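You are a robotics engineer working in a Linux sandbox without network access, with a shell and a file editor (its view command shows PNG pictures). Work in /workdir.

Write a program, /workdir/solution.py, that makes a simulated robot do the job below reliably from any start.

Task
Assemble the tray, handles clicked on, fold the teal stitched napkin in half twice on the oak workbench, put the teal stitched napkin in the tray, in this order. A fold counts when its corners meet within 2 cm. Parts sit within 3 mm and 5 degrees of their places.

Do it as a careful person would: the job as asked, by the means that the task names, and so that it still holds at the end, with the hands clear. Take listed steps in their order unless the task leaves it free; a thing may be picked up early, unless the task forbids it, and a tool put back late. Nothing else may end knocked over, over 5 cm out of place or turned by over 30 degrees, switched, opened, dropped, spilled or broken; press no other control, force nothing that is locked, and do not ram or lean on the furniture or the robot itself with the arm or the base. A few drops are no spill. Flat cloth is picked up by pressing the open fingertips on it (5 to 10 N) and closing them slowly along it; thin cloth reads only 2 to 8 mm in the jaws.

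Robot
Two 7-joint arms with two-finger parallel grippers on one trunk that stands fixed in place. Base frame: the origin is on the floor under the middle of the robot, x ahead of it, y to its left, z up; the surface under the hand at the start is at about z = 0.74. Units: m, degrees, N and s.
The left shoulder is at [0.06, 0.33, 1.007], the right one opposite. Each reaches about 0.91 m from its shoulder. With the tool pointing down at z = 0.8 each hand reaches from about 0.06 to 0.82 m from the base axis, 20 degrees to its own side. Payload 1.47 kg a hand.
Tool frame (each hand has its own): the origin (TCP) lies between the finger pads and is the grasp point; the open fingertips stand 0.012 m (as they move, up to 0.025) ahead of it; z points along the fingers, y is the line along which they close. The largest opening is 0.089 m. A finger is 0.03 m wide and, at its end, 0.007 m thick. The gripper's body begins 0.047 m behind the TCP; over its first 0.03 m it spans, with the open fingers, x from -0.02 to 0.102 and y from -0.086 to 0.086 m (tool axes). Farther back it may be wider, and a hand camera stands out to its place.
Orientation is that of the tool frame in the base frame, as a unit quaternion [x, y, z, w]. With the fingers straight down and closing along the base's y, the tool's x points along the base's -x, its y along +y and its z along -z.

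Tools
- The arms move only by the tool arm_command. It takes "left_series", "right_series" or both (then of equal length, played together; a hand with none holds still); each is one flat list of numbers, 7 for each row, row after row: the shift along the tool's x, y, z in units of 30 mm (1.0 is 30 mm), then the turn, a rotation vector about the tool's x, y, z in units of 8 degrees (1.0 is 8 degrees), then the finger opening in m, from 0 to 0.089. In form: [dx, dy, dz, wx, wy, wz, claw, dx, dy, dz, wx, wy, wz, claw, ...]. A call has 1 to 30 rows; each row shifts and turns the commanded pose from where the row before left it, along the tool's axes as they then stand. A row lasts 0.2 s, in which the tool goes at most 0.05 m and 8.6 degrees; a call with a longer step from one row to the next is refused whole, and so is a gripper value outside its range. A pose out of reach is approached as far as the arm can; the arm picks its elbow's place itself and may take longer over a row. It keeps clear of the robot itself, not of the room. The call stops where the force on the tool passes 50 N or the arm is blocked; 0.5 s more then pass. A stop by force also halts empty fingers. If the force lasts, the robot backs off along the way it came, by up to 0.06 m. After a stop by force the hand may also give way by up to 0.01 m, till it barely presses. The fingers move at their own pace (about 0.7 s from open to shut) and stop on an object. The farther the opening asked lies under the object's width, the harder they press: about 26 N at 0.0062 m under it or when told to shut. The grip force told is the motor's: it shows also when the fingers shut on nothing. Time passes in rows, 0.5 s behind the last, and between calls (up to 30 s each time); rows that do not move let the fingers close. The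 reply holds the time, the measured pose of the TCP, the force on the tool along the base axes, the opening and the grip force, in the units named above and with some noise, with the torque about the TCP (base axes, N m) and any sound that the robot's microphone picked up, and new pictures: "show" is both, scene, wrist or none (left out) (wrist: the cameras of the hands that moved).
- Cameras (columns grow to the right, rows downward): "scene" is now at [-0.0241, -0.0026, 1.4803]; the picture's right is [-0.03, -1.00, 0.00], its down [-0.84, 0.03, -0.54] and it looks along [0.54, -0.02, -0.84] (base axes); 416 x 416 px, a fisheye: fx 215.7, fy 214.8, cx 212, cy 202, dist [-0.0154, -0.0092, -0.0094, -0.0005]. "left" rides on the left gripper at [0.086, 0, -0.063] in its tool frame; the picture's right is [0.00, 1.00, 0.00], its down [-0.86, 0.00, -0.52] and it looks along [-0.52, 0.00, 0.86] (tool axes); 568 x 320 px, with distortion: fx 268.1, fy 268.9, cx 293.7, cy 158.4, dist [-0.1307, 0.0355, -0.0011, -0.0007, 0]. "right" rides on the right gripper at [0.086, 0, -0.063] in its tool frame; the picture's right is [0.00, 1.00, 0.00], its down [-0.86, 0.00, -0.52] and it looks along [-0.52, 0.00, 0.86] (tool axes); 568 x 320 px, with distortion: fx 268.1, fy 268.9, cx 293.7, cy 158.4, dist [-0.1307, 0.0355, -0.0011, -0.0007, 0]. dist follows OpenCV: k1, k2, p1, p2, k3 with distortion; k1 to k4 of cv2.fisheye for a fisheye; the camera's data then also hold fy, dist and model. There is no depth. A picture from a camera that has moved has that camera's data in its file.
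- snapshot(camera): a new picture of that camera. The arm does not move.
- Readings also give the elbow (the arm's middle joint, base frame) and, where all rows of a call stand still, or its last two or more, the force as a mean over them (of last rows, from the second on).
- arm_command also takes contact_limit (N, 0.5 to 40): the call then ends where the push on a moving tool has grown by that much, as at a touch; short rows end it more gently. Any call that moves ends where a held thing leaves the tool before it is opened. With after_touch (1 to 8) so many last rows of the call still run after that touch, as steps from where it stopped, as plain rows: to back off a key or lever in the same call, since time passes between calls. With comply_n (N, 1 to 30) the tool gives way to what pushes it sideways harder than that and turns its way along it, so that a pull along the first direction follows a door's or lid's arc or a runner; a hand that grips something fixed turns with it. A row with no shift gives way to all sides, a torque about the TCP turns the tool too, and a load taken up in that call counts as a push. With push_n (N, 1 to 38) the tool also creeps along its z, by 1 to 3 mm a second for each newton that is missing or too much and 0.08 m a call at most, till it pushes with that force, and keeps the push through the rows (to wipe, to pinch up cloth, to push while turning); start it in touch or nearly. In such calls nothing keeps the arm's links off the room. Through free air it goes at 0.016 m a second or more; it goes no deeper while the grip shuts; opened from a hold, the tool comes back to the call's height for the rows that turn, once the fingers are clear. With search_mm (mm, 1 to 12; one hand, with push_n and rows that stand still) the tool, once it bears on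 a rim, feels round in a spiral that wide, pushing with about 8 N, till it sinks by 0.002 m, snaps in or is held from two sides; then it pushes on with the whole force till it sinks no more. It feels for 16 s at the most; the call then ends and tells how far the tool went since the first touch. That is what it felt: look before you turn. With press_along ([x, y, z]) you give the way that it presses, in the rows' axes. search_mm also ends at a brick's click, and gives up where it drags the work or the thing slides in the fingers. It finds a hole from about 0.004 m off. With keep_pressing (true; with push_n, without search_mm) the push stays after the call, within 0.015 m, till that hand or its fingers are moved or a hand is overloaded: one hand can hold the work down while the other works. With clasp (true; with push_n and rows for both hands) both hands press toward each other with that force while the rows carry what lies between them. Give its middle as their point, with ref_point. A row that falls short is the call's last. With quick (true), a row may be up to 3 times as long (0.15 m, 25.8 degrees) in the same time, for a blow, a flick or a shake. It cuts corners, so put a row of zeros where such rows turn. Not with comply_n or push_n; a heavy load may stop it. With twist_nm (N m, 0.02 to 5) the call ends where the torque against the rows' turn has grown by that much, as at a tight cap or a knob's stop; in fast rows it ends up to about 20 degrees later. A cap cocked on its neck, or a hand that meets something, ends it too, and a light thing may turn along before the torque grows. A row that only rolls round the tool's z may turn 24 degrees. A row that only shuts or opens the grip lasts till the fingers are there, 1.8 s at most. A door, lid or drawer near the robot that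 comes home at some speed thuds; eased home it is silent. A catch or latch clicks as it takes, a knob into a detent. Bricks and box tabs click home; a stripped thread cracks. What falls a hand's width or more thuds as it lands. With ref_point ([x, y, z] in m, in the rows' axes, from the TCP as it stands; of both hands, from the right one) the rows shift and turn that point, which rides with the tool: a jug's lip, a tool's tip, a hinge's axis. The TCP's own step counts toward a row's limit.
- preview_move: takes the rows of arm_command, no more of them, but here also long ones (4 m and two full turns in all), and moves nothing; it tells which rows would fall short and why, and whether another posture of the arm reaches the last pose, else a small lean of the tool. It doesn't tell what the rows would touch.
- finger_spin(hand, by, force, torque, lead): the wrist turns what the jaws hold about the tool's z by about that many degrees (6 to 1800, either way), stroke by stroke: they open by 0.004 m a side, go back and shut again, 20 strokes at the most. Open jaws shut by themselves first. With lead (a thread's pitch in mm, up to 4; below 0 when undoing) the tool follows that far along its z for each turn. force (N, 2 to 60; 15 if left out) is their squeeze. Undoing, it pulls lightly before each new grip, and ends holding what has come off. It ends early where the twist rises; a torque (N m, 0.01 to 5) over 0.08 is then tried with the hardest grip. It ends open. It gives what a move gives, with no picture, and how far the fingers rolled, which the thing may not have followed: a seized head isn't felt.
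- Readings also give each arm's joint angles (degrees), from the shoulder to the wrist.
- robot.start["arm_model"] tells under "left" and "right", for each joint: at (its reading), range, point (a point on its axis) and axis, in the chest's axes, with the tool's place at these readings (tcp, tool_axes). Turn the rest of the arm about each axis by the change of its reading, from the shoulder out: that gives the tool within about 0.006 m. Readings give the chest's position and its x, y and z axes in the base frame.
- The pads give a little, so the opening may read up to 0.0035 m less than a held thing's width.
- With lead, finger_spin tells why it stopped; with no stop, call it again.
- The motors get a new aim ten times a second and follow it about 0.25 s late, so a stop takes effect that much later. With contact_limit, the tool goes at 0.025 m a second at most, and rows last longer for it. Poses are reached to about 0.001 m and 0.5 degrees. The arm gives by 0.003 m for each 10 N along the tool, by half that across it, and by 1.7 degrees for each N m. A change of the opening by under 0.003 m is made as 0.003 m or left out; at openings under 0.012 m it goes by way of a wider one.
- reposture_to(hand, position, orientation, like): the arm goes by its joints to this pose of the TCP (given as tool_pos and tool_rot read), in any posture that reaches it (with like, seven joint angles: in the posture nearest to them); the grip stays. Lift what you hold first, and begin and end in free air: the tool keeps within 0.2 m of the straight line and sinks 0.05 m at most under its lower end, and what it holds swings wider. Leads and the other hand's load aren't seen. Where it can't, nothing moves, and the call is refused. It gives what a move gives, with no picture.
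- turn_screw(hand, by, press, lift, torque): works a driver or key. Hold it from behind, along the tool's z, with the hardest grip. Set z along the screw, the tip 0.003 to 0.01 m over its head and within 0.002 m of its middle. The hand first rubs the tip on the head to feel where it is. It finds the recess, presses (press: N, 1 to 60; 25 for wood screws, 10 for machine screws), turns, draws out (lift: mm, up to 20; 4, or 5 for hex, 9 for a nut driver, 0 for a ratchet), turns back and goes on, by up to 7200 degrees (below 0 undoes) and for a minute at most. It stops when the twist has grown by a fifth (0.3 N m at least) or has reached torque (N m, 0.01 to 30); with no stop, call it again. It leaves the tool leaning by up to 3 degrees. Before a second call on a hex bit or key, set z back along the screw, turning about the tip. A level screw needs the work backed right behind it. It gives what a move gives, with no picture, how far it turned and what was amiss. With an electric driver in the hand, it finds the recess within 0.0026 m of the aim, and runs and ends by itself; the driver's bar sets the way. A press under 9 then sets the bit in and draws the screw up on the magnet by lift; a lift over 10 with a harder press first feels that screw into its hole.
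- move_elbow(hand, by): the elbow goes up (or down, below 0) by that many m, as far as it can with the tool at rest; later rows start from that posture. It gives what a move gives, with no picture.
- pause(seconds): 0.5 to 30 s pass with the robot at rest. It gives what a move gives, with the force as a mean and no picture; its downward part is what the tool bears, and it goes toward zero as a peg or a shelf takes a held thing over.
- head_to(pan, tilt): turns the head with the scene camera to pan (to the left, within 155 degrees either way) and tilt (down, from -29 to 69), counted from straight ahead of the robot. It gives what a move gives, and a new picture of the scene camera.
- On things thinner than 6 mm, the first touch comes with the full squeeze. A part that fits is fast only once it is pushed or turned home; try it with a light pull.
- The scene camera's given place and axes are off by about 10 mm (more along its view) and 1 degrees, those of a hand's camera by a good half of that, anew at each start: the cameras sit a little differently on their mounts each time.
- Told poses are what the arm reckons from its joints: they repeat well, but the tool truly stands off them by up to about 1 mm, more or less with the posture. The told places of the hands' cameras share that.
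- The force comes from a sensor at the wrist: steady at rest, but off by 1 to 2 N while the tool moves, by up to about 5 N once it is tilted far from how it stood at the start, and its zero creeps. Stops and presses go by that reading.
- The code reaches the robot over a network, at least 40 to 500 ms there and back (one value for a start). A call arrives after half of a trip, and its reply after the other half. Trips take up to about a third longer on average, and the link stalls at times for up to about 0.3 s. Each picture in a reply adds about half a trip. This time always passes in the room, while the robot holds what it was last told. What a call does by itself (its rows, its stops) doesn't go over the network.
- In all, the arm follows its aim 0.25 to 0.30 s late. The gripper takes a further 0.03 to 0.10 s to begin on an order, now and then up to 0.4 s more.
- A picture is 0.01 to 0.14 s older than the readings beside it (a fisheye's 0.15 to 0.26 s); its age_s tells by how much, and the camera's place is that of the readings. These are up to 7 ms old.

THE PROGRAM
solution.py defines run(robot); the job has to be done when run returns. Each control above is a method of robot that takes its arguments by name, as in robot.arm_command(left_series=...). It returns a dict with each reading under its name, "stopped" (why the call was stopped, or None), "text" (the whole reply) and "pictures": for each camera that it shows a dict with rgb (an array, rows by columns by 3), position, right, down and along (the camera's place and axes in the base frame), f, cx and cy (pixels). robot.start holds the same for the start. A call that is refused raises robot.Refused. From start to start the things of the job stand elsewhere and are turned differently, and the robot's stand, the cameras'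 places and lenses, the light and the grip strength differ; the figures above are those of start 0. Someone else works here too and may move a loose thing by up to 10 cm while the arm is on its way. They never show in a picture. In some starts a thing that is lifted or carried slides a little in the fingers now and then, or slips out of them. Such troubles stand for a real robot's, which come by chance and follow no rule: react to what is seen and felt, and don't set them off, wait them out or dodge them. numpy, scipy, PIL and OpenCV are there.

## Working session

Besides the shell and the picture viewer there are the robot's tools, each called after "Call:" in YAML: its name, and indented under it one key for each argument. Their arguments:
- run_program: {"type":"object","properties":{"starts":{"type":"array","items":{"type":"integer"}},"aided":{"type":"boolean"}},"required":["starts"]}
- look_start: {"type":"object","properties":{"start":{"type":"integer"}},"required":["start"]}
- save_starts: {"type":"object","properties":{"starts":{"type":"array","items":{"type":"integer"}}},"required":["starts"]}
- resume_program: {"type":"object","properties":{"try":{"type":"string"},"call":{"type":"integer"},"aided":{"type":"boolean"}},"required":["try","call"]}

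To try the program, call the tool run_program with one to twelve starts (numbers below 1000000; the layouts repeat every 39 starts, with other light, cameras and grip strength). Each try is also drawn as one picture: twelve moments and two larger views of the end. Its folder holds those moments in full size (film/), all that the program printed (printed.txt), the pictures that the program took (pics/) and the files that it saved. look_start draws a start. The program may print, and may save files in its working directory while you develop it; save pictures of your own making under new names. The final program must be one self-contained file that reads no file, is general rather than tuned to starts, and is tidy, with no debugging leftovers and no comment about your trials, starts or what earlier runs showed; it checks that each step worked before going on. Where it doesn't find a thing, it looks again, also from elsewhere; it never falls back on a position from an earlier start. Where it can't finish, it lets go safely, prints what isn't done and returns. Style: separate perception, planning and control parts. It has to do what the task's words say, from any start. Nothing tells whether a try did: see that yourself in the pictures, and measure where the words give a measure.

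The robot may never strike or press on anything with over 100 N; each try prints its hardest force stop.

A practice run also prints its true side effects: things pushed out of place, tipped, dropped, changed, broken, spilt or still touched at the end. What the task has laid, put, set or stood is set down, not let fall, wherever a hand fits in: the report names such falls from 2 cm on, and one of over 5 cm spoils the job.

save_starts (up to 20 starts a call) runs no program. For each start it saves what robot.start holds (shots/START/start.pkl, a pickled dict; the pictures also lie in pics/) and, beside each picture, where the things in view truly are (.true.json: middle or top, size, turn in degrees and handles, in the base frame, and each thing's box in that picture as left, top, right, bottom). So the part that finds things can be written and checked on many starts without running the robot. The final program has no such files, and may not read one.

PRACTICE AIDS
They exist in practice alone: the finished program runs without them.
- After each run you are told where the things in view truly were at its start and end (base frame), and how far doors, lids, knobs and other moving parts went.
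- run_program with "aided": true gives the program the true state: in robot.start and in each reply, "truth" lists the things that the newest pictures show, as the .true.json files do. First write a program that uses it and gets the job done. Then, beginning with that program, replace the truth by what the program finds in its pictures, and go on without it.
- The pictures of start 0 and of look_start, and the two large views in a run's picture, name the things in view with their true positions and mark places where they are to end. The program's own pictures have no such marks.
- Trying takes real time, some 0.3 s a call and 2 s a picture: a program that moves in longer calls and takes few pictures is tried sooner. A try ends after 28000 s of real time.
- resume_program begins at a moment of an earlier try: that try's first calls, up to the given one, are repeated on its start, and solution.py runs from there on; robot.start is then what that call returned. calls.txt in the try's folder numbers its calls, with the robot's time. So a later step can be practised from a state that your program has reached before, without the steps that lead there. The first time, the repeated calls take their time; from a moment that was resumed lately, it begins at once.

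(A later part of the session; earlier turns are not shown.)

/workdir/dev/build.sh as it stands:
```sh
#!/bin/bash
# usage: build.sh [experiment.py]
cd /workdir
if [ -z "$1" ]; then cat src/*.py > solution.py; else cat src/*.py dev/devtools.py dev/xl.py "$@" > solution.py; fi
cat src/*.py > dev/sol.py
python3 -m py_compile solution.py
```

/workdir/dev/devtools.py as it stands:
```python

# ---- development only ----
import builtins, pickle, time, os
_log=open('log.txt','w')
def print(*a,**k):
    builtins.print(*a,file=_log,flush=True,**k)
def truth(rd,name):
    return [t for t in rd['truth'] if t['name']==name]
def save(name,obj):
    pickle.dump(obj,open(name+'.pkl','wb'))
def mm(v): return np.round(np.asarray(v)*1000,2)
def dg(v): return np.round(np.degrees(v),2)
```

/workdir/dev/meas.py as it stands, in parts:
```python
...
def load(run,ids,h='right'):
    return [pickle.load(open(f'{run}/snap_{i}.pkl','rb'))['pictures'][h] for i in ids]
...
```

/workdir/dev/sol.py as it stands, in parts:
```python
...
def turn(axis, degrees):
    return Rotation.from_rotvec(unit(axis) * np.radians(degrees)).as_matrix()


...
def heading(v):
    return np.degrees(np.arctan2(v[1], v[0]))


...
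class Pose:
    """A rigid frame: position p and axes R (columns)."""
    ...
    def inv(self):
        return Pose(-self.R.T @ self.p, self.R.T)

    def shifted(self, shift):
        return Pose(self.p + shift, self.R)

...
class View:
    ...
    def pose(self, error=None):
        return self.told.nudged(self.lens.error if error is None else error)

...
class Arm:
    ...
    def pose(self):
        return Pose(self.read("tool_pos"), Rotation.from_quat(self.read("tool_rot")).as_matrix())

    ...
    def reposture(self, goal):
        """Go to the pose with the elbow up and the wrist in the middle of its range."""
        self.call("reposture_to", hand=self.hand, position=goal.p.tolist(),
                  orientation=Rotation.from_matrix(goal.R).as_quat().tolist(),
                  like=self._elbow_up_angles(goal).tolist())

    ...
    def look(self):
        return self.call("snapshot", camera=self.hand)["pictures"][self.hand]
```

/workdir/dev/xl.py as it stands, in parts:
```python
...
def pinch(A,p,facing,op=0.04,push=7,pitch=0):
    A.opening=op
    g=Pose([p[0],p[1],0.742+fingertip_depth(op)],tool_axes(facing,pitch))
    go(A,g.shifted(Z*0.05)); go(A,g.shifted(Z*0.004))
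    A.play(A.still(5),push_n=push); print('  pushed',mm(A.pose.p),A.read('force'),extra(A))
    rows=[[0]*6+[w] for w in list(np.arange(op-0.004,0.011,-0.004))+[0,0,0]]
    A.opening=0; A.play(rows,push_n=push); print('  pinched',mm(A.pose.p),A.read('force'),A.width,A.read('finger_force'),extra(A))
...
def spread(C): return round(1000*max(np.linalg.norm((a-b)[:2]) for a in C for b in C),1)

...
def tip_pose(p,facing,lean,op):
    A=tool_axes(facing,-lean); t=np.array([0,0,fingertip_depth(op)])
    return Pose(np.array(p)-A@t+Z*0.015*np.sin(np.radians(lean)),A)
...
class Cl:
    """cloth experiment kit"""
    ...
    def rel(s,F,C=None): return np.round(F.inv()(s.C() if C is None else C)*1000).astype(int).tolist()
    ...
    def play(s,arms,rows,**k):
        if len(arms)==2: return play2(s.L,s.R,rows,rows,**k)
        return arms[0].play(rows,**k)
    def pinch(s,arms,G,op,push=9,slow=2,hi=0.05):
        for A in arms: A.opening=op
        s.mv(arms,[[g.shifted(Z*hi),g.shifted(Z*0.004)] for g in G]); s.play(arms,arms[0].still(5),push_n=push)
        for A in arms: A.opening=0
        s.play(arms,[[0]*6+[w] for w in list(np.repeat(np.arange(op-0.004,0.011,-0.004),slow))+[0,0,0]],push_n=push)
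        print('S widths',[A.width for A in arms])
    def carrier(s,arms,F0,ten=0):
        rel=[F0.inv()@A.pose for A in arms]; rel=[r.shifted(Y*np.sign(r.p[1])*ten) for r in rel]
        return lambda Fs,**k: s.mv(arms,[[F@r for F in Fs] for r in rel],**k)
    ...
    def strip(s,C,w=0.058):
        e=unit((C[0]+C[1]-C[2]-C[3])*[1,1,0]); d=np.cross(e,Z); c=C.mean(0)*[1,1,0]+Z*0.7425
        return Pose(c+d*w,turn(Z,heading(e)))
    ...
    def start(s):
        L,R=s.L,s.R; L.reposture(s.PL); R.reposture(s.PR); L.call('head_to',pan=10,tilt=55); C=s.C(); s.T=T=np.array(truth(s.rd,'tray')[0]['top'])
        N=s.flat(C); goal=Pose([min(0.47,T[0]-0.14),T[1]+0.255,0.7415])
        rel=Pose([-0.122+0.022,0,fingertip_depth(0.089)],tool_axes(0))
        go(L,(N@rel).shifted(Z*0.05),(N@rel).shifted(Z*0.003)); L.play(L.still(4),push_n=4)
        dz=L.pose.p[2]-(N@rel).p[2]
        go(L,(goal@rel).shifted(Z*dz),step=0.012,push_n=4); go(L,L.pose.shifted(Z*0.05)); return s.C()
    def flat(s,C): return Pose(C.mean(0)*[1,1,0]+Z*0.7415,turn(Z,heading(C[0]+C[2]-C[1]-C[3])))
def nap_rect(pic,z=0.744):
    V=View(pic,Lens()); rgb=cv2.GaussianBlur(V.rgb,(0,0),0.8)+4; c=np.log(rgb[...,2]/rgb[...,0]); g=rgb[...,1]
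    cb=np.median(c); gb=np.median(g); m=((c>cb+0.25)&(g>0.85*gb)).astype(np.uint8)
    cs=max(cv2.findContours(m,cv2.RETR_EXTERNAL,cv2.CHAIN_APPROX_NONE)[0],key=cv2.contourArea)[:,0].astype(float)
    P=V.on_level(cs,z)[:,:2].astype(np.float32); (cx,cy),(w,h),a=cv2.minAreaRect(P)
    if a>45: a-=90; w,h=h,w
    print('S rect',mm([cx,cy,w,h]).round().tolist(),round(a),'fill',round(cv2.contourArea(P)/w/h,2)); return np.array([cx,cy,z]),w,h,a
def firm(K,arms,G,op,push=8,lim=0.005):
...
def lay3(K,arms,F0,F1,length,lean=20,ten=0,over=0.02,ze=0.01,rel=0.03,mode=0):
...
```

View /workdir/dev/v.png

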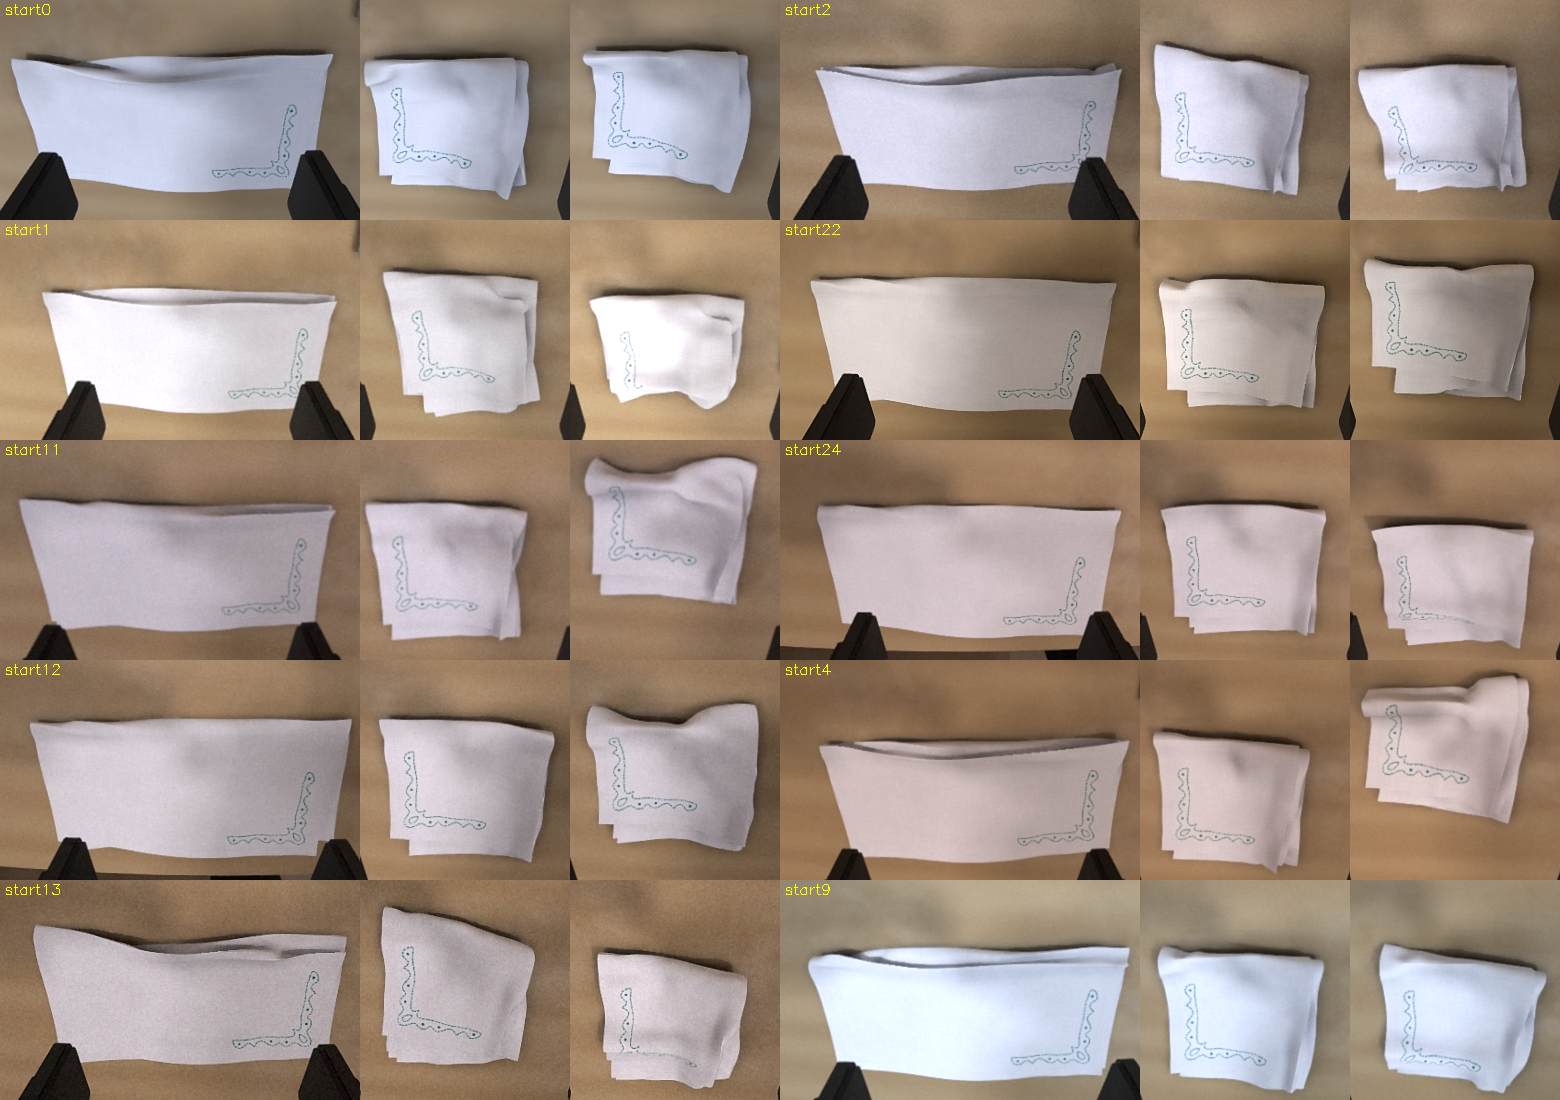

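```bash
cd /workdir && for d in runs/030_*; do echo $d $(grep VARIANT $d/log.txt); grep -E "^S (hang|pinch|spun)" $d/log.txt | sed 's/, /,/g' | cut -c3-90; done
```

```text
runs/030_start0 VARIANT two=0,c=1
pinch [-27.0,27.0,-22.0,27.0]
hang [[4,122,-97],[-6,121,-100],[9,-122,-100],[-4,-103,-116]]
pinch [[-21,4,0],[-22,5,0],[22,5,0],[24,1,-1]]
hang [[-4,60,-108],[1,60,-114],[-11,58,-111],[-16,62,-98]]
pinch [[14,1,0],[14,2,0],[17,3,0],[22,-1,2]]
hang [[-9,49,-99],[-5,51,-113],[-12,52,-99],[-15,60,-82]]
runs/030_start1 VARIANT two=1,c=2,lean=25,ze=0.008,rel=0.012,mode=1,op=0.045
pinch [-18.0,23.0,-18.0,23.0]
hang [[-5,124,-108],[-9,126,-103],[0,-120,-110],[-6,-116,-108]]
spun [[121,60,-2],[123,56,-1],[-124,58,-2],[-121,58,1]]
pinch [[-17,-4,0],[-18,-4,0],[19,-2,0],[23,-5,0]]
hang [[10,33,-122],[13,54,-104],[6,30,-120],[-11,45,-100]]
pinch [[-13,-3,0],[-10,1,3],[-14,-2,0],[-9,5,-2]]
hang [[5,-47,-42],[6,-65,-28],[7,-53,-35],[15,-59,-9]]
runs/030_start11 VARIANT two=1,c=1,lean=10,ze=0.005,rel=0.016,mode=1,op=0.045
pinch [-10.0,30.0,-20.0,23.0]
pinch [-23.0,28.0,-23.0,24.0]
hang [[1,122,-106],[-8,125,-100],[6,-119,-104],[2,-115,-105]]
spun [[121,64,-2],[124,52,-1],[-124,59,-2],[-120,57,1]]
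pinch [[-19,1,0],[-22,3,0],[19,1,0],[29,3,0]]
hang [[9,68,-106],[9,60,-104],[-6,65,-108],[-9,60,-92]]
pinch [[18,2,0],[17,1,0],[19,2,0],[20,2,0]]
hang [[-6,57,-91],[5,43,-94],[-9,58,-93],[-13,59,-70]]
runs/030_start12 VARIANT two=1,c=1
pinch [-19.0,25.0,-23.0,23.0]
hang [[6,115,-113],[-9,130,-100],[1,-126,-103],[-5,-110,-116]]
spun [[115,63,-2],[129,53,-2],[-129,51,-2],[-115,65,-1]]
pinch [[-16,-1,0],[-19,0,1],[22,0,0],[25,1,1]]
hang [[3,61,-108],[13,54,-116],[-13,54,-112],[-18,70,-91]]
pinch [[20,-1,0],[18,-1,0],[22,-1,0],[22,-2,0]]
hang [[-1,57,-96],[6,52,-111],[-5,57,-96],[-7,70,-78]]
runs/030_start13 VARIANT two=0,c=2,lean=10,ze=0.005,rel=0.016,mode=1
pinch [-24.0,25.0,-24.0,28.0]
hang [[3,118,-109],[-4,120,-100],[4,-126,-104],[-5,-121,-103]]
pinch [[-26,6,0],[-26,7,0],[20,6,0],[22,6,0]]
hang [[-5,63,-107],[-4,63,-104],[-18,59,-110],[-19,62,-97]]
pinch [[-16,-2,2],[-13,-1,0],[-17,-3,1],[-16,4,1]]
hang [[27,-59,-22],[8,-54,-38],[28,-55,-24],[11,-57,-9]]
runs/030_start2 VARIANT two=0,c=2,off=0.02,lean=35,ze=0.008,rel=0.02,mode=1,op=0.045
pinch [-19.0,21.0,-25.0,23.0]
hang [[-3,118,-108],[-12,116,-108],[5,-126,-104],[-9,-118,-106]]
pinch [[-22,0,0],[-25,2,0],[22,9,0],[25,11,0]]
hang [[17,62,-99],[24,72,-92],[5,72,-98],[-1,67,-94]]
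pinch [[-16,0,0],[-11,3,0],[-21,2,0],[-21,-1,5]]
hang [[13,-37,-22],[10,-48,-24],[8,-54,-13],[5,-55,1]]
runs/030_start22 VARIANT two=0,c=1,lean=35,ze=0.008,rel=0.012,mode=1
pinch [-19.0,24.0,-22.0,24.0]
hang [[-3,118,-113],[-6,129,-103],[0,-126,-105],[-4,-110,-119]]
pinch [[-23,5,0],[-28,10,1],[21,6,0],[27,6,-1]]
hang [[3,61,-108],[8,52,-117],[2,56,-113],[-3,69,-92]]
pinch [[20,-2,0],[17,-4,0],[22,-1,0],[23,-4,1]]
hang [[5,50,-94],[17,46,-105],[-8,52,-94],[-13,62,-75]]
runs/030_start24 VARIANT two=1,c=2,lean=25,ze=0.008,rel=0.02,mode=1
pinch [-19.0,24.0,-23.0,25.0]
hang [[0,121,-109],[-11,133,-100],[0,-123,-106],[-6,-109,-119]]
spun [[117,60,-2],[127,56,-2],[-128,51,-2],[-116,65,0]]
pinch [[-17,0,0],[-17,0,0],[22,3,0],[26,4,-1]]
hang [[7,62,-106],[10,56,-115],[-1,56,-112],[-9,69,-94]]
pinch [[-12,1,0],[-9,2,0],[-17,1,1],[-8,5,8]]
hang [[23,-54,-20],[15,-56,-37],[24,-52,-23],[19,-66,-6]]
runs/030_start4 VARIANT two=0,c=1,off=0.03,lean=25,ze=0.006,rel=0.016,mode=1,op=0.045
pinch [-19.0,23.0,-22.0,24.0]
hang [[10,120,-109],[-2,126,-105],[7,-124,-104],[1,-118,-109]]
pinch [[-25,9,0],[-30,13,0],[23,13,0],[27,14,0]]
hang [[0,59,-106],[2,64,-103],[-1,60,-107],[-10,67,-95]]
pinch [[19,3,0],[19,3,0],[22,2,0],[25,1,2]]
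hang [[-8,55,-84],[1,60,-83],[-9,56,-86],[-16,65,-70]]
runs/030_start9 VARIANT two=0,c=2,lean=35,ze=0.008,rel=0.02,mode=1
pinch [-25.0,30.0,-25.0,26.0]
hang [[13,123,-101],[3,128,-100],[6,-119,-102],[-8,-114,-106]]
pinch [[-25,9,0],[-25,9,1],[22,15,0],[26,15,0]]
hang [[-1,58,-105],[16,63,-103],[-2,61,-106],[-24,73,-91]]
pinch [[-21,1,1],[-14,1,0],[-19,2,0],[-6,5,-4]]
hang [[6,-48,-11],[6,-59,-12],[7,-54,-11],[11,-61,-7]]
```

```bash
cd /workdir && cat > dev/x_n11.py <<'EOF'
def run(robot):
    v=dict(op=0.045,lean=25,ze=0.008,rel=0.012,mode=1,off=0.025,op2=0.045,off3=0.015,op3=0.04,ten=0.003,sh=0.0015,psi=-2,sh2=0.001,b=0.02); K=Cl(robot,v); L,R=K.L,K.R
    def top(n,c): C=K.top(n,c); return C,nap_rect(pickle.load(open(n+'.pkl','rb')))
    C=K.start(); T=K.T; op=v['op']; kw={k:v[k] for k in('lean','ze','rel','mode')}
    for t in range(4):
        C=K.C(); N=K.flat(C); e=N.R[:,1]
        G=[tip_pose(((C[a]+C[b])/2-s*e*v['b']-N.R[:,0]*v['sh'])*[1,1,0]+Z*0.7415,heading(s*e),0,op) for a,b,s in((0,1,1),(2,3,-1))]
        K.pinch([L,R],G,op,9); d=N.inv()(K.C())-N.inv()(C); print('S pinch',np.round(d[:,:2]*1000).astype(int).tolist())
        if max(abs(d[0,0]+d[1,0]),abs(d[2,0]+d[3,0]))<0.008 or t==3: break
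        L.opening=R.opening=op+0.01; K.play([L,R],[[0]*6+[w] for w in np.arange(0.012,op+0.0101,0.004)],push_n=6); K.mv([L,R],[[A.pose.shifted(Z*0.02)] for A in (L,R)])
    save('p1l',L.look()); save('p1r',R.look())
    mv=K.carrier([L,R],N,v['ten']); mv([N.shifted(Z*0.03)],step=0.015,rest=2); d=N.inv()(K.C())-N.inv()(C); print('S tent',np.round(d[:,:2]*1000).astype(int).tolist(),L.width,R.width)
    F1=Pose([0.41,T[1]+0.245,0.7415]); lay3(K,[L,R],N.shifted(Z*0.03),F1,0.112,over=0.02,**kw)
    R.reposture(K.PR); C,(c,w,h,a)=top('w1',F1([-0.04,0,0])); print('RESULT1',[mm((C[a]-C[b]))[:2].tolist() for a,b in((0,1),(2,3))],K.topz)
    F0=K.strip(C); op=v['op2']
    F0=F0.shifted(-F0.R[:,0]*v['sh2']); arms=[L]; G=[tip_pose(F0([0,v['off'],0]),heading(-F0.R[:,1])+v['psi'],0,op)]
    firm(K,arms,G,op); print('S pinch',K.rel(F0,K.C()-C+F0.p))
    F1=Pose([0.45,T[1]+0.215,0.7435]); lay3(K,arms,F0,F1,0.112,**kw)
    C,(c,w,h,a)=top('w2',F1([-0.04,0,0])); print('RESULT2',spread(C),K.rel(F1),K.topz)
    op=v['op3']; S=Pose(c,turn(Z,a)); k=S.inv()(C)
    F0=S@Pose([w/2-0.022,0,0]); off=v['off3']; F1=Pose([0.45,T[1]+0.215,0.7435])
    firm(K,[L],[tip_pose(F0([0,off,0]),a+90,0,op)],op); print('S pinch',K.rel(F0,K.C()-C+F0.p))
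    lay3(K,[L],F0,F1,0.108,**kw)
    C,_=top('w3',F1([-0.04,0,0])); print('RESULT3',spread(C),K.rel(F1),K.topz)
EOF
cat > dev/queue.txt <<'EOF'
op=0.04,ten=0.0,sh=0.0
op=0.04,ten=0.003,sh=0.0015
op=0.04,ten=0.0015,sh=0.003
op=0.045,ten=0.0,sh=0.0
op=0.045,ten=0.0,sh=0.003
op=0.045,ten=0.003,sh=0.0
op=0.045,ten=0.003,sh=0.003
op=0.045,ten=0.0015,sh=0.0045
op=0.045,ten=0.0015,sh=0.0015,b=0.028
op=0.045,ten=0.0015,sh=0.0015,b=0.014
op=0.036,ten=0.0015,sh=0.0015
op=0.062,ten=0.0015,sh=0.0015
EOF
dev/build.sh dev/x_n11.py
```

```text
(no output)
```

Call:
run_program:
  starts: [0,1,2,4,9,11,12,13,22,24,26,61]
  aided: true

```text
start 0: the program ran to its end; ended at 112 s after 41 calls; force stops 0; side effects: none; picture: runs/031_start0/film.png
truly, at the start (base frame, m): notched tray side middle [0.588, -0.17, 0.767], turned 0.0 degrees; plain tray side middle [0.588, -0.216, 0.763], turned 0.0 degrees; notched tray side middle [0.588, -0.262, 0.767], turned 0.0 degrees; plain tray side middle [0.588, -0.308, 0.763], turned 0.0 degrees; brass handle middle [0.738, -0.337, 0.744], turned -130.0 degrees; brass handle middle [0.463, -0.348, 0.748], turned -152.0 degrees; teal stitched napkin middle [0.542, 0.271, 0.741], its own corners [[0.634, 0.118, 0.741], [0.694, 0.354, 0.742], [0.456, 0.418, 0.741], [0.395, 0.182, 0.743]], 100% lying open; oak workbench top [0.598, -0.34, 0.74], turned -90.0 degrees; tray top [0.588, -0.025, 0.754], turned -90.0 degrees; tray parts board middle [0.588, -0.16, 0.751], turned -90.0 degrees; napkin tray middle [0.588, -0.025, 0.75], turned -90.0 degrees
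truly, at the end (base frame, m): notched tray side middle [0.588, -0.17, 0.767], turned 0.0 degrees; plain tray side middle [0.588, -0.216, 0.763], turned 0.0 degrees; notched tray side middle [0.588, -0.262, 0.767], turned 0.0 degrees; plain tray side middle [0.588, -0.308, 0.763], turned 0.0 degrees; brass handle middle [0.463, -0.348, 0.748], turned -152.0 degrees; teal stitched napkin middle [0.423, 0.187, 0.746], its own corners [[0.364, 0.252, 0.743], [0.363, 0.248, 0.741], [0.365, 0.242, 0.741], [0.381, 0.247, 0.747]], 25% lying open; oak workbench top [0.598, -0.34, 0.74], turned -90.0 degrees; tray top [0.588, -0.025, 0.754], turned -90.0 degrees; tray parts board middle [0.588, -0.16, 0.751], turned -90.0 degrees; napkin tray middle [0.588, -0.025, 0.75], turned -90.0 degrees

start 1: the program ran to its end; ended at 222 s after 64 calls; force stops 0; side effects: none; picture: runs/031_start1/film.png
truly, at the start (base frame, m): notched tray side middle [0.588, -0.17, 0.767], turned 0.0 degrees; plain tray side middle [0.588, -0.216, 0.763], turned 0.0 degrees; notched tray side middle [0.588, -0.262, 0.767], turned 0.0 degrees; plain tray side middle [0.588, -0.308, 0.763], turned 0.0 degrees; brass handle middle [0.636, -0.119, 0.758], turned -125.0 degrees; brass handle middle [0.58, -0.384, 0.75], turned 47.0 degrees; teal stitched napkin middle [0.62, 0.289, 0.741], its own corners [[0.699, 0.128, 0.741], [0.779, 0.359, 0.742], [0.547, 0.443, 0.741], [0.467, 0.212, 0.743]], 100% lying open; oak workbench top [0.598, -0.34, 0.74], turned -90.0 degrees; tray top [0.588, -0.025, 0.754], turned -90.0 degrees; napkin tray middle [0.588, -0.025, 0.75], turned -90.0 degrees
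truly, at the end (base frame, m): notched tray side middle [0.588, -0.17, 0.767], turned 0.0 degrees; plain tray side middle [0.588, -0.216, 0.763], turned 0.0 degrees; notched tray side middle [0.588, -0.262, 0.767], turned 0.0 degrees; plain tray side middle [0.588, -0.308, 0.763], turned 0.0 degrees; brass handle middle [0.636, -0.119, 0.758], turned -125.0 degrees; brass handle middle [0.58, -0.384, 0.75], turned 47.0 degrees; teal stitched napkin middle [0.424, 0.194, 0.751], its own corners [[0.394, 0.111, 0.741], [0.415, 0.261, 0.743], [0.404, 0.256, 0.758], [0.41, 0.237, 0.759]], 30% lying open; oak workbench top [0.598, -0.34, 0.74], turned -90.0 degrees; tray top [0.588, -0.025, 0.754], turned -90.0 degrees; tray parts board middle [0.588, -0.16, 0.751], turned -90.0 degrees; napkin tray middle [0.588, -0.025, 0.75], turned -90.0 degrees

start 2: the program ran to its end; ended at 194 s after 64 calls; force stops 0; side effects: none; picture: runs/031_start2/film.png
truly, at the start (base frame, m): notched tray side middle [0.638, -0.27, 0.767], turned 0.0 degrees; plain tray side middle [0.638, -0.316, 0.763], turned 0.0 degrees; notched tray side middle [0.638, -0.362, 0.767], turned 0.0 degrees; plain tray side middle [0.638, -0.408, 0.763], turned 0.0 degrees; brass handle middle [0.73, -0.445, 0.75], turned 35.0 degrees; brass handle middle [0.558, -0.462, 0.75], turned 84.0 degrees; teal stitched napkin middle [0.661, 0.178, 0.741], its own corners [[0.826, 0.109, 0.741], [0.735, 0.335, 0.742], [0.505, 0.246, 0.741], [0.596, 0.019, 0.743]], 100% lying open; oak workbench top [0.648, -0.44, 0.74], turned -90.0 degrees; tray top [0.638, -0.125, 0.754], turned -90.0 degrees; napkin tray middle [0.638, -0.125, 0.75], turned -90.0 degrees
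truly, at the end (base frame, m): notched tray side middle [0.638, -0.27, 0.767], turned 0.0 degrees; plain tray side middle [0.638, -0.316, 0.763], turned 0.0 degrees; notched tray side middle [0.638, -0.362, 0.767], turned 0.0 degrees; plain tray side middle [0.638, -0.408, 0.763], turned 0.0 degrees; brass handle middle [0.558, -0.462, 0.75], turned 84.0 degrees; teal stitched napkin middle [0.425, 0.083, 0.752], its own corners [[0.404, 0.082, 0.741], [0.409, 0.105, 0.741], [0.388, 0.161, 0.741], [0.394, 0.136, 0.743]], 28% lying open; oak workbench top [0.648, -0.44, 0.74], turned -90.0 degrees; tray top [0.638, -0.125, 0.754], turned -90.0 degrees; tray parts board middle [0.638, -0.26, 0.751], turned -90.0 degrees; napkin tray middle [0.638, -0.125, 0.75], turned -90.0 degrees

start 4: the program ran to its end; ended at 135 s after 43 calls; force stops 0; side effects: none; picture: runs/031_start4/film.png
truly, at the start (base frame, m): notched tray side middle [0.588, -0.17, 0.767], turned 0.0 degrees; plain tray side middle [0.588, -0.216, 0.763], turned 0.0 degrees; notched tray side middle [0.588, -0.262, 0.767], turned 0.0 degrees; plain tray side middle [0.588, -0.308, 0.763], turned 0.0 degrees; brass handle middle [0.62, -0.43, 0.747], turned 50.0 degrees; brass handle middle [0.529, -0.4, 0.75], turned -177.0 degrees; teal stitched napkin middle [0.567, 0.287, 0.741], its own corners [[0.732, 0.219, 0.741], [0.64, 0.445, 0.742], [0.41, 0.354, 0.741], [0.503, 0.128, 0.743]], 100% lying open; oak workbench top [0.598, -0.34, 0.74], turned -90.0 degrees; tray top [0.588, -0.025, 0.754], turned -90.0 degrees; tray parts board middle [0.588, -0.16, 0.751], turned -90.0 degrees; napkin tray middle [0.588, -0.025, 0.75], turned -90.0 degrees
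truly, at the end (base frame, m): notched tray side middle [0.588, -0.17, 0.767], turned 0.0 degrees; plain tray side middle [0.588, -0.216, 0.763], turned 0.0 degrees; notched tray side middle [0.588, -0.262, 0.767], turned 0.0 degrees; plain tray side middle [0.588, -0.308, 0.763], turned 0.0 degrees; brass handle middle [0.62, -0.43, 0.747], turned 50.0 degrees; brass handle middle [0.529, -0.4, 0.75], turned -177.0 degrees; teal stitched napkin middle [0.46, 0.194, 0.748], its own corners [[0.39, 0.246, 0.741], [0.41, 0.256, 0.741], [0.404, 0.239, 0.741], [0.421, 0.258, 0.745]], 22% lying open; oak workbench top [0.598, -0.34, 0.74], turned -90.0 degrees; tray top [0.588, -0.025, 0.754], turned -90.0 degrees; tray parts board middle [0.588, -0.16, 0.751], turned -90.0 degrees; napkin tray middle [0.588, -0.025, 0.75], turned -90.0 degrees

start 9: the program ran to its end; ended at 135 s after 48 calls; force stops 0; side effects: none; picture: runs/031_start9/film.png
truly, at the start (base frame, m): notched tray side middle [0.638, -0.17, 0.767], turned 0.0 degrees; plain tray side middle [0.638, -0.216, 0.763], turned 0.0 degrees; notched tray side middle [0.638, -0.262, 0.767], turned 0.0 degrees; plain tray side middle [0.638, -0.308, 0.763], turned 0.0 degrees; brass handle middle [0.679, -0.122, 0.758], turned -66.0 degrees; brass handle middle [0.636, -0.13, 0.756], turned -69.0 degrees; teal stitched napkin middle [0.619, 0.284, 0.741], its own corners [[0.781, 0.207, 0.741], [0.7, 0.438, 0.742], [0.466, 0.359, 0.741], [0.547, 0.128, 0.743]], 100% lying open; oak workbench top [0.648, -0.34, 0.74], turned -90.0 degrees; tray top [0.638, -0.025, 0.754], turned -90.0 degrees; napkin tray middle [0.638, -0.025, 0.75], turned -90.0 degrees; tray parts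 board middle [0.638, -0.16, 0.751], turned -90.0 degrees
truly, at the end (base frame, m): notched tray side middle [0.638, -0.17, 0.767], turned 0.0 degrees; plain tray side middle [0.638, -0.216, 0.763], turned 0.0 degrees; notched tray side middle [0.638, -0.262, 0.767], turned 0.0 degrees; plain tray side middle [0.638, -0.308, 0.763], turned 0.0 degrees; brass handle middle [0.636, -0.13, 0.756], turned -69.0 degrees; teal stitched napkin middle [0.498, 0.201, 0.747], its own corners [[0.441, 0.269, 0.741], [0.439, 0.25, 0.743], [0.446, 0.259, 0.741], [0.471, 0.276, 0.742]], 25% lying open; oak workbench top [0.648, -0.34, 0.74], turned -90.0 degrees; tray top [0.638, -0.025, 0.754], turned -90.0 degrees; tray parts board middle [0.638, -0.16, 0.751], turned -90.0 degrees; napkin tray middle [0.638, -0.025, 0.75], turned -90.0 degrees

start 11: the program ran to its end; ended at 193 s after 64 calls; force stops 0; side effects: none; picture: runs/031_start11/film.png
truly, at the start (base frame, m): notched tray side middle [0.638, -0.12, 0.767], turned 0.0 degrees; plain tray side middle [0.638, -0.166, 0.763], turned 0.0 degrees; notched tray side middle [0.638, -0.212, 0.767], turned 0.0 degrees; plain tray side middle [0.638, -0.258, 0.763], turned 0.0 degrees; brass handle middle [0.76, -0.385, 0.744], turned 28.0 degrees; brass handle middle [0.546, -0.341, 0.75], turned -95.0 degrees; teal stitched napkin middle [0.658, 0.313, 0.741], its own corners [[0.801, 0.205, 0.741], [0.768, 0.447, 0.742], [0.523, 0.416, 0.741], [0.556, 0.175, 0.743]], 100% lying open; oak workbench top [0.648, -0.29, 0.74], turned -90.0 degrees; tray top [0.638, 0.025, 0.754], turned -90.0 degrees; napkin tray middle [0.638, 0.025, 0.75], turned -90.0 degrees
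truly, at the end (base frame, m): notched tray side middle [0.638, -0.12, 0.767], turned 0.0 degrees; plain tray side middle [0.638, -0.166, 0.763], turned 0.0 degrees; notched tray side middle [0.638, -0.212, 0.767], turned 0.0 degrees; plain tray side middle [0.638, -0.258, 0.763], turned 0.0 degrees; brass handle middle [0.546, -0.341, 0.75], turned -95.0 degrees; teal stitched napkin middle [0.454, 0.234, 0.746], its own corners [[0.402, 0.296, 0.743], [0.397, 0.291, 0.744], [0.401, 0.297, 0.741], [0.418, 0.3, 0.747]], 24% lying open; oak workbench top [0.648, -0.29, 0.74], turned -90.0 degrees; tray top [0.638, 0.025, 0.754], turned -90.0 degrees; tray parts board middle [0.638, -0.11, 0.751], turned -90.0 degrees; napkin tray middle [0.638, 0.025, 0.75], turned -90.0 degrees

start 12: the program ran to its end; ended at 118 s after 42 calls; force stops 0; side effects: none; picture: runs/031_start12/film.png
truly, at the start (base frame, m): notched tray side middle [0.688, -0.27, 0.767], turned 0.0 degrees; plain tray side middle [0.688, -0.316, 0.763], turned 0.0 degrees; notched tray side middle [0.688, -0.362, 0.767], turned 0.0 degrees; plain tray side middle [0.688, -0.408, 0.763], turned 0.0 degrees; brass handle middle [0.745, -0.5, 0.75], turned -105.0 degrees; brass handle middle [0.567, -0.49, 0.748], turned 24.0 degrees; teal stitched napkin middle [0.642, 0.208, 0.741], its own corners [[0.715, 0.045, 0.741], [0.803, 0.273, 0.742], [0.574, 0.364, 0.741], [0.486, 0.137, 0.743]], 100% lying open; oak workbench top [0.698, -0.44, 0.74], turned -90.0 degrees; tray top [0.688, -0.125, 0.754], turned -90.0 degrees
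truly, at the end (base frame, m): notched tray side middle [0.688, -0.27, 0.767], turned 0.0 degrees; plain tray side middle [0.688, -0.316, 0.763], turned 0.0 degrees; notched tray side middle [0.688, -0.362, 0.767], turned 0.0 degrees; plain tray side middle [0.688, -0.408, 0.763], turned 0.0 degrees; brass handle middle [0.567, -0.49, 0.748], turned 24.0 degrees; teal stitched napkin middle [0.455, 0.095, 0.746], its own corners [[0.402, 0.159, 0.743], [0.405, 0.16, 0.742], [0.407, 0.161, 0.741], [0.411, 0.156, 0.746]], 23% lying open; oak workbench top [0.698, -0.44, 0.74], turned -90.0 degrees; tray top [0.688, -0.125, 0.754], turned -90.0 degrees; tray parts board middle [0.688, -0.26, 0.751], turned -90.0 degrees; napkin tray middle [0.688, -0.125, 0.75], turned -90.0 degrees

start 13: the program ran to its end; ended at 115 s after 41 calls; force stops 0; side effects: none; picture: runs/031_start13/film.png
truly, at the start (base frame, m): notched tray side middle [0.588, -0.22, 0.767], turned 0.0 degrees; plain tray side middle [0.588, -0.266, 0.763], turned 0.0 degrees; notched tray side middle [0.588, -0.312, 0.767], turned 0.0 degrees; plain tray side middle [0.588, -0.358, 0.763], turned 0.0 degrees; brass handle middle [0.758, -0.283, 0.744], turned -58.0 degrees; brass handle middle [0.502, -0.395, 0.75], turned -167.0 degrees; teal stitched napkin middle [0.577, 0.235, 0.741], its own corners [[0.739, 0.159, 0.741], [0.658, 0.389, 0.742], [0.424, 0.31, 0.741], [0.505, 0.079, 0.743]], 100% lying open; oak workbench top [0.598, -0.39, 0.74], turned -90.0 degrees; tray top [0.588, -0.075, 0.754], turned -90.0 degrees; napkin tray middle [0.588, -0.075, 0.75], turned -90.0 degrees
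truly, at the end (base frame, m): notched tray side middle [0.588, -0.22, 0.767], turned 0.0 degrees; plain tray side middle [0.588, -0.266, 0.763], turned 0.0 degrees; notched tray side middle [0.588, -0.312, 0.767], turned 0.0 degrees; plain tray side middle [0.588, -0.358, 0.763], turned 0.0 degrees; brass handle middle [0.502, -0.395, 0.75], turned -167.0 degrees; teal stitched napkin middle [0.425, 0.149, 0.746], its own corners [[0.367, 0.211, 0.744], [0.358, 0.203, 0.745], [0.362, 0.207, 0.741], [0.391, 0.203, 0.747]], 26% lying open; oak workbench top [0.598, -0.39, 0.74], turned -90.0 degrees; tray top [0.588, -0.075, 0.754], turned -90.0 degrees; tray parts board middle [0.588, -0.21, 0.751], turned -90.0 degrees; napkin tray middle [0.588, -0.075, 0.75], turned -90.0 degrees

start 22: the program ran to its end; ended at 184 s after 58 calls; force stops 0; side effects: none; picture: runs/031_start22/film.png
truly, at the start (base frame, m): notched tray side middle [0.588, -0.32, 0.767], turned 0.0 degrees; plain tray side middle [0.588, -0.366, 0.763], turned 0.0 degrees; notched tray side middle [0.588, -0.412, 0.767], turned 0.0 degrees; plain tray side middle [0.588, -0.458, 0.763], turned 0.0 degrees; brass handle middle [0.666, -0.487, 0.75], turned -1.0 degrees; brass handle middle [0.491, -0.508, 0.75], turned -82.0 degrees; teal stitched napkin middle [0.551, 0.112, 0.741], its own corners [[0.685, -0.008, 0.741], [0.673, 0.236, 0.742], [0.426, 0.227, 0.741], [0.438, -0.017, 0.743]], 100% lying open; oak workbench top [0.598, -0.49, 0.74], turned -90.0 degrees; tray top [0.588, -0.175, 0.754], turned -90.0 degrees; napkin tray middle [0.588, -0.175, 0.75], turned -90.0 degrees; tray parts board middle [0.588, -0.31, 0.751], turned -90.0 degrees
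truly, at the end (base frame, m): notched tray side middle [0.588, -0.32, 0.767], turned 0.0 degrees; plain tray side middle [0.588, -0.366, 0.763], turned 0.0 degrees; notched tray side middle [0.588, -0.412, 0.767], turned 0.0 degrees; plain tray side middle [0.588, -0.458, 0.763], turned 0.0 degrees; brass handle middle [0.491, -0.508, 0.75], turned -82.0 degrees; teal stitched napkin middle [0.471, 0.041, 0.744], its own corners [[0.411, 0.09, 0.743], [0.408, 0.101, 0.743], [0.411, 0.108, 0.741], [0.418, 0.092, 0.746]], 28% lying open; oak workbench top [0.598, -0.49, 0.74], turned -90.0 degrees; tray top [0.588, -0.175, 0.754], turned -90.0 degrees; tray parts board middle [0.588, -0.31, 0.751], turned -90.0 degrees; napkin tray middle [0.588, -0.175, 0.75], turned -90.0 degrees

start 24: the program ran to its end; ended at 175 s after 55 calls; force stops 0; side effects: none; picture: runs/031_start24/film.png
truly, at the start (base frame, m): notched tray side middle [0.688, -0.12, 0.767], turned 0.0 degrees; plain tray side middle [0.688, -0.166, 0.763], turned 0.0 degrees; notched tray side middle [0.688, -0.212, 0.767], turned 0.0 degrees; plain tray side middle [0.688, -0.258, 0.763], turned 0.0 degrees; brass handle middle [0.737, -0.443, 0.744], turned -126.0 degrees; brass handle middle [0.594, -0.145, 0.75], turned -5.0 degrees; teal stitched napkin middle [0.624, 0.328, 0.741], its own corners [[0.778, 0.239, 0.741], [0.718, 0.475, 0.742], [0.478, 0.415, 0.741], [0.539, 0.179, 0.743]], 100% lying open; oak workbench top [0.698, -0.29, 0.74], turned -90.0 degrees; tray top [0.688, 0.025, 0.754], turned -90.0 degrees; napkin tray middle [0.688, 0.025, 0.75], turned -90.0 degrees
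truly, at the end (base frame, m): notched tray side middle [0.688, -0.12, 0.767], turned 0.0 degrees; plain tray side middle [0.688, -0.166, 0.763], turned 0.0 degrees; notched tray side middle [0.688, -0.212, 0.767], turned 0.0 degrees; plain tray side middle [0.688, -0.258, 0.763], turned 0.0 degrees; brass handle middle [0.594, -0.145, 0.75], turned -5.0 degrees; teal stitched napkin middle [0.448, 0.248, 0.746], its own corners [[0.386, 0.324, 0.741], [0.396, 0.315, 0.741], [0.396, 0.296, 0.741], [0.41, 0.299, 0.746]], 27% lying open; oak workbench top [0.698, -0.29, 0.74], turned -90.0 degrees; tray top [0.688, 0.025, 0.754], turned -90.0 degrees; tray parts board middle [0.688, -0.11, 0.751], turned -90.0 degrees; napkin tray middle [0.688, 0.025, 0.75], turned -90.0 degrees

start 26: the program ran to its end; ended at 326 s after 87 calls; force stops 0; side effects: none; picture: runs/031_start26/film.png
truly, at the start (base frame, m): notched tray side middle [0.688, -0.12, 0.767], turned 0.0 degrees; plain tray side middle [0.688, -0.166, 0.763], turned 0.0 degrees; notched tray side middle [0.688, -0.212, 0.767], turned 0.0 degrees; plain tray side middle [0.688, -0.258, 0.763], turned 0.0 degrees; brass handle middle [0.76, -0.419, 0.744], turned 0.0 degrees; brass handle middle [0.618, -0.29, 0.75], turned -179.0 degrees; teal stitched napkin middle [0.702, 0.335, 0.741], its own corners [[0.848, 0.231, 0.741], [0.809, 0.472, 0.742], [0.565, 0.435, 0.741], [0.603, 0.194, 0.743]], 100% lying open; oak workbench top [0.698, -0.29, 0.74], turned -90.0 degrees; tray top [0.688, 0.025, 0.754], turned -90.0 degrees; napkin tray middle [0.688, 0.025, 0.75], turned -90.0 degrees
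truly, at the end (base frame, m): notched tray side middle [0.688, -0.12, 0.767], turned 0.0 degrees; plain tray side middle [0.688, -0.166, 0.763], turned 0.0 degrees; notched tray side middle [0.688, -0.212, 0.767], turned 0.0 degrees; plain tray side middle [0.688, -0.258, 0.763], turned 0.0 degrees; brass handle middle [0.618, -0.29, 0.75], turned -179.0 degrees; teal stitched napkin middle [0.404, 0.243, 0.748], its own corners [[0.32, 0.23, 0.741], [0.408, 0.294, 0.742], [0.367, 0.314, 0.757], [0.389, 0.301, 0.752]], 33% lying open; oak workbench top [0.698, -0.29, 0.74], turned -90.0 degrees; tray top [0.688, 0.025, 0.754], turned -90.0 degrees; tray parts board middle [0.688, -0.11, 0.751], turned -90.0 degrees; napkin tray middle [0.688, 0.025, 0.75], turned -90.0 degrees

start 61: the program ran to its end; ended at 137 s after 47 calls; force stops 0; side effects: none; picture: runs/031_start61/film.png
truly, at the start (base frame, m): notched tray side middle [0.588, -0.32, 0.767], turned 0.0 degrees; plain tray side middle [0.588, -0.366, 0.763], turned 0.0 degrees; notched tray side middle [0.588, -0.412, 0.767], turned 0.0 degrees; plain tray side middle [0.588, -0.458, 0.763], turned 0.0 degrees; brass handle middle [0.666, -0.487, 0.75], turned -1.0 degrees; brass handle middle [0.491, -0.508, 0.75], turned -82.0 degrees; teal stitched napkin middle [0.551, 0.112, 0.741], its own corners [[0.685, -0.008, 0.741], [0.673, 0.236, 0.742], [0.426, 0.227, 0.741], [0.438, -0.017, 0.743]], 100% lying open; oak workbench top [0.598, -0.49, 0.74], turned -90.0 degrees; tray top [0.588, -0.175, 0.754], turned -90.0 degrees; tray parts board middle [0.588, -0.31, 0.751], turned -90.0 degrees; napkin tray middle [0.588, -0.175, 0.75], turned -90.0 degrees
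truly, at the end (base frame, m): notched tray side middle [0.588, -0.32, 0.767], turned 0.0 degrees; plain tray side middle [0.588, -0.366, 0.763], turned 0.0 degrees; notched tray side middle [0.588, -0.412, 0.767], turned 0.0 degrees; plain tray side middle [0.588, -0.458, 0.763], turned 0.0 degrees; brass handle middle [0.491, -0.508, 0.75], turned -82.0 degrees; teal stitched napkin middle [0.458, 0.041, 0.749], its own corners [[0.41, 0.11, 0.741], [0.414, 0.11, 0.741], [0.435, 0.105, 0.741], [0.422, 0.102, 0.745]], 23% lying open; oak workbench top [0.598, -0.49, 0.74], turned -90.0 degrees; tray top [0.588, -0.175, 0.754], turned -90.0 degrees; tray parts board middle [0.588, -0.31, 0.751], turned -90.0 degrees; napkin tray middle [0.588, -0.175, 0.75], turned -90.0 degrees
```

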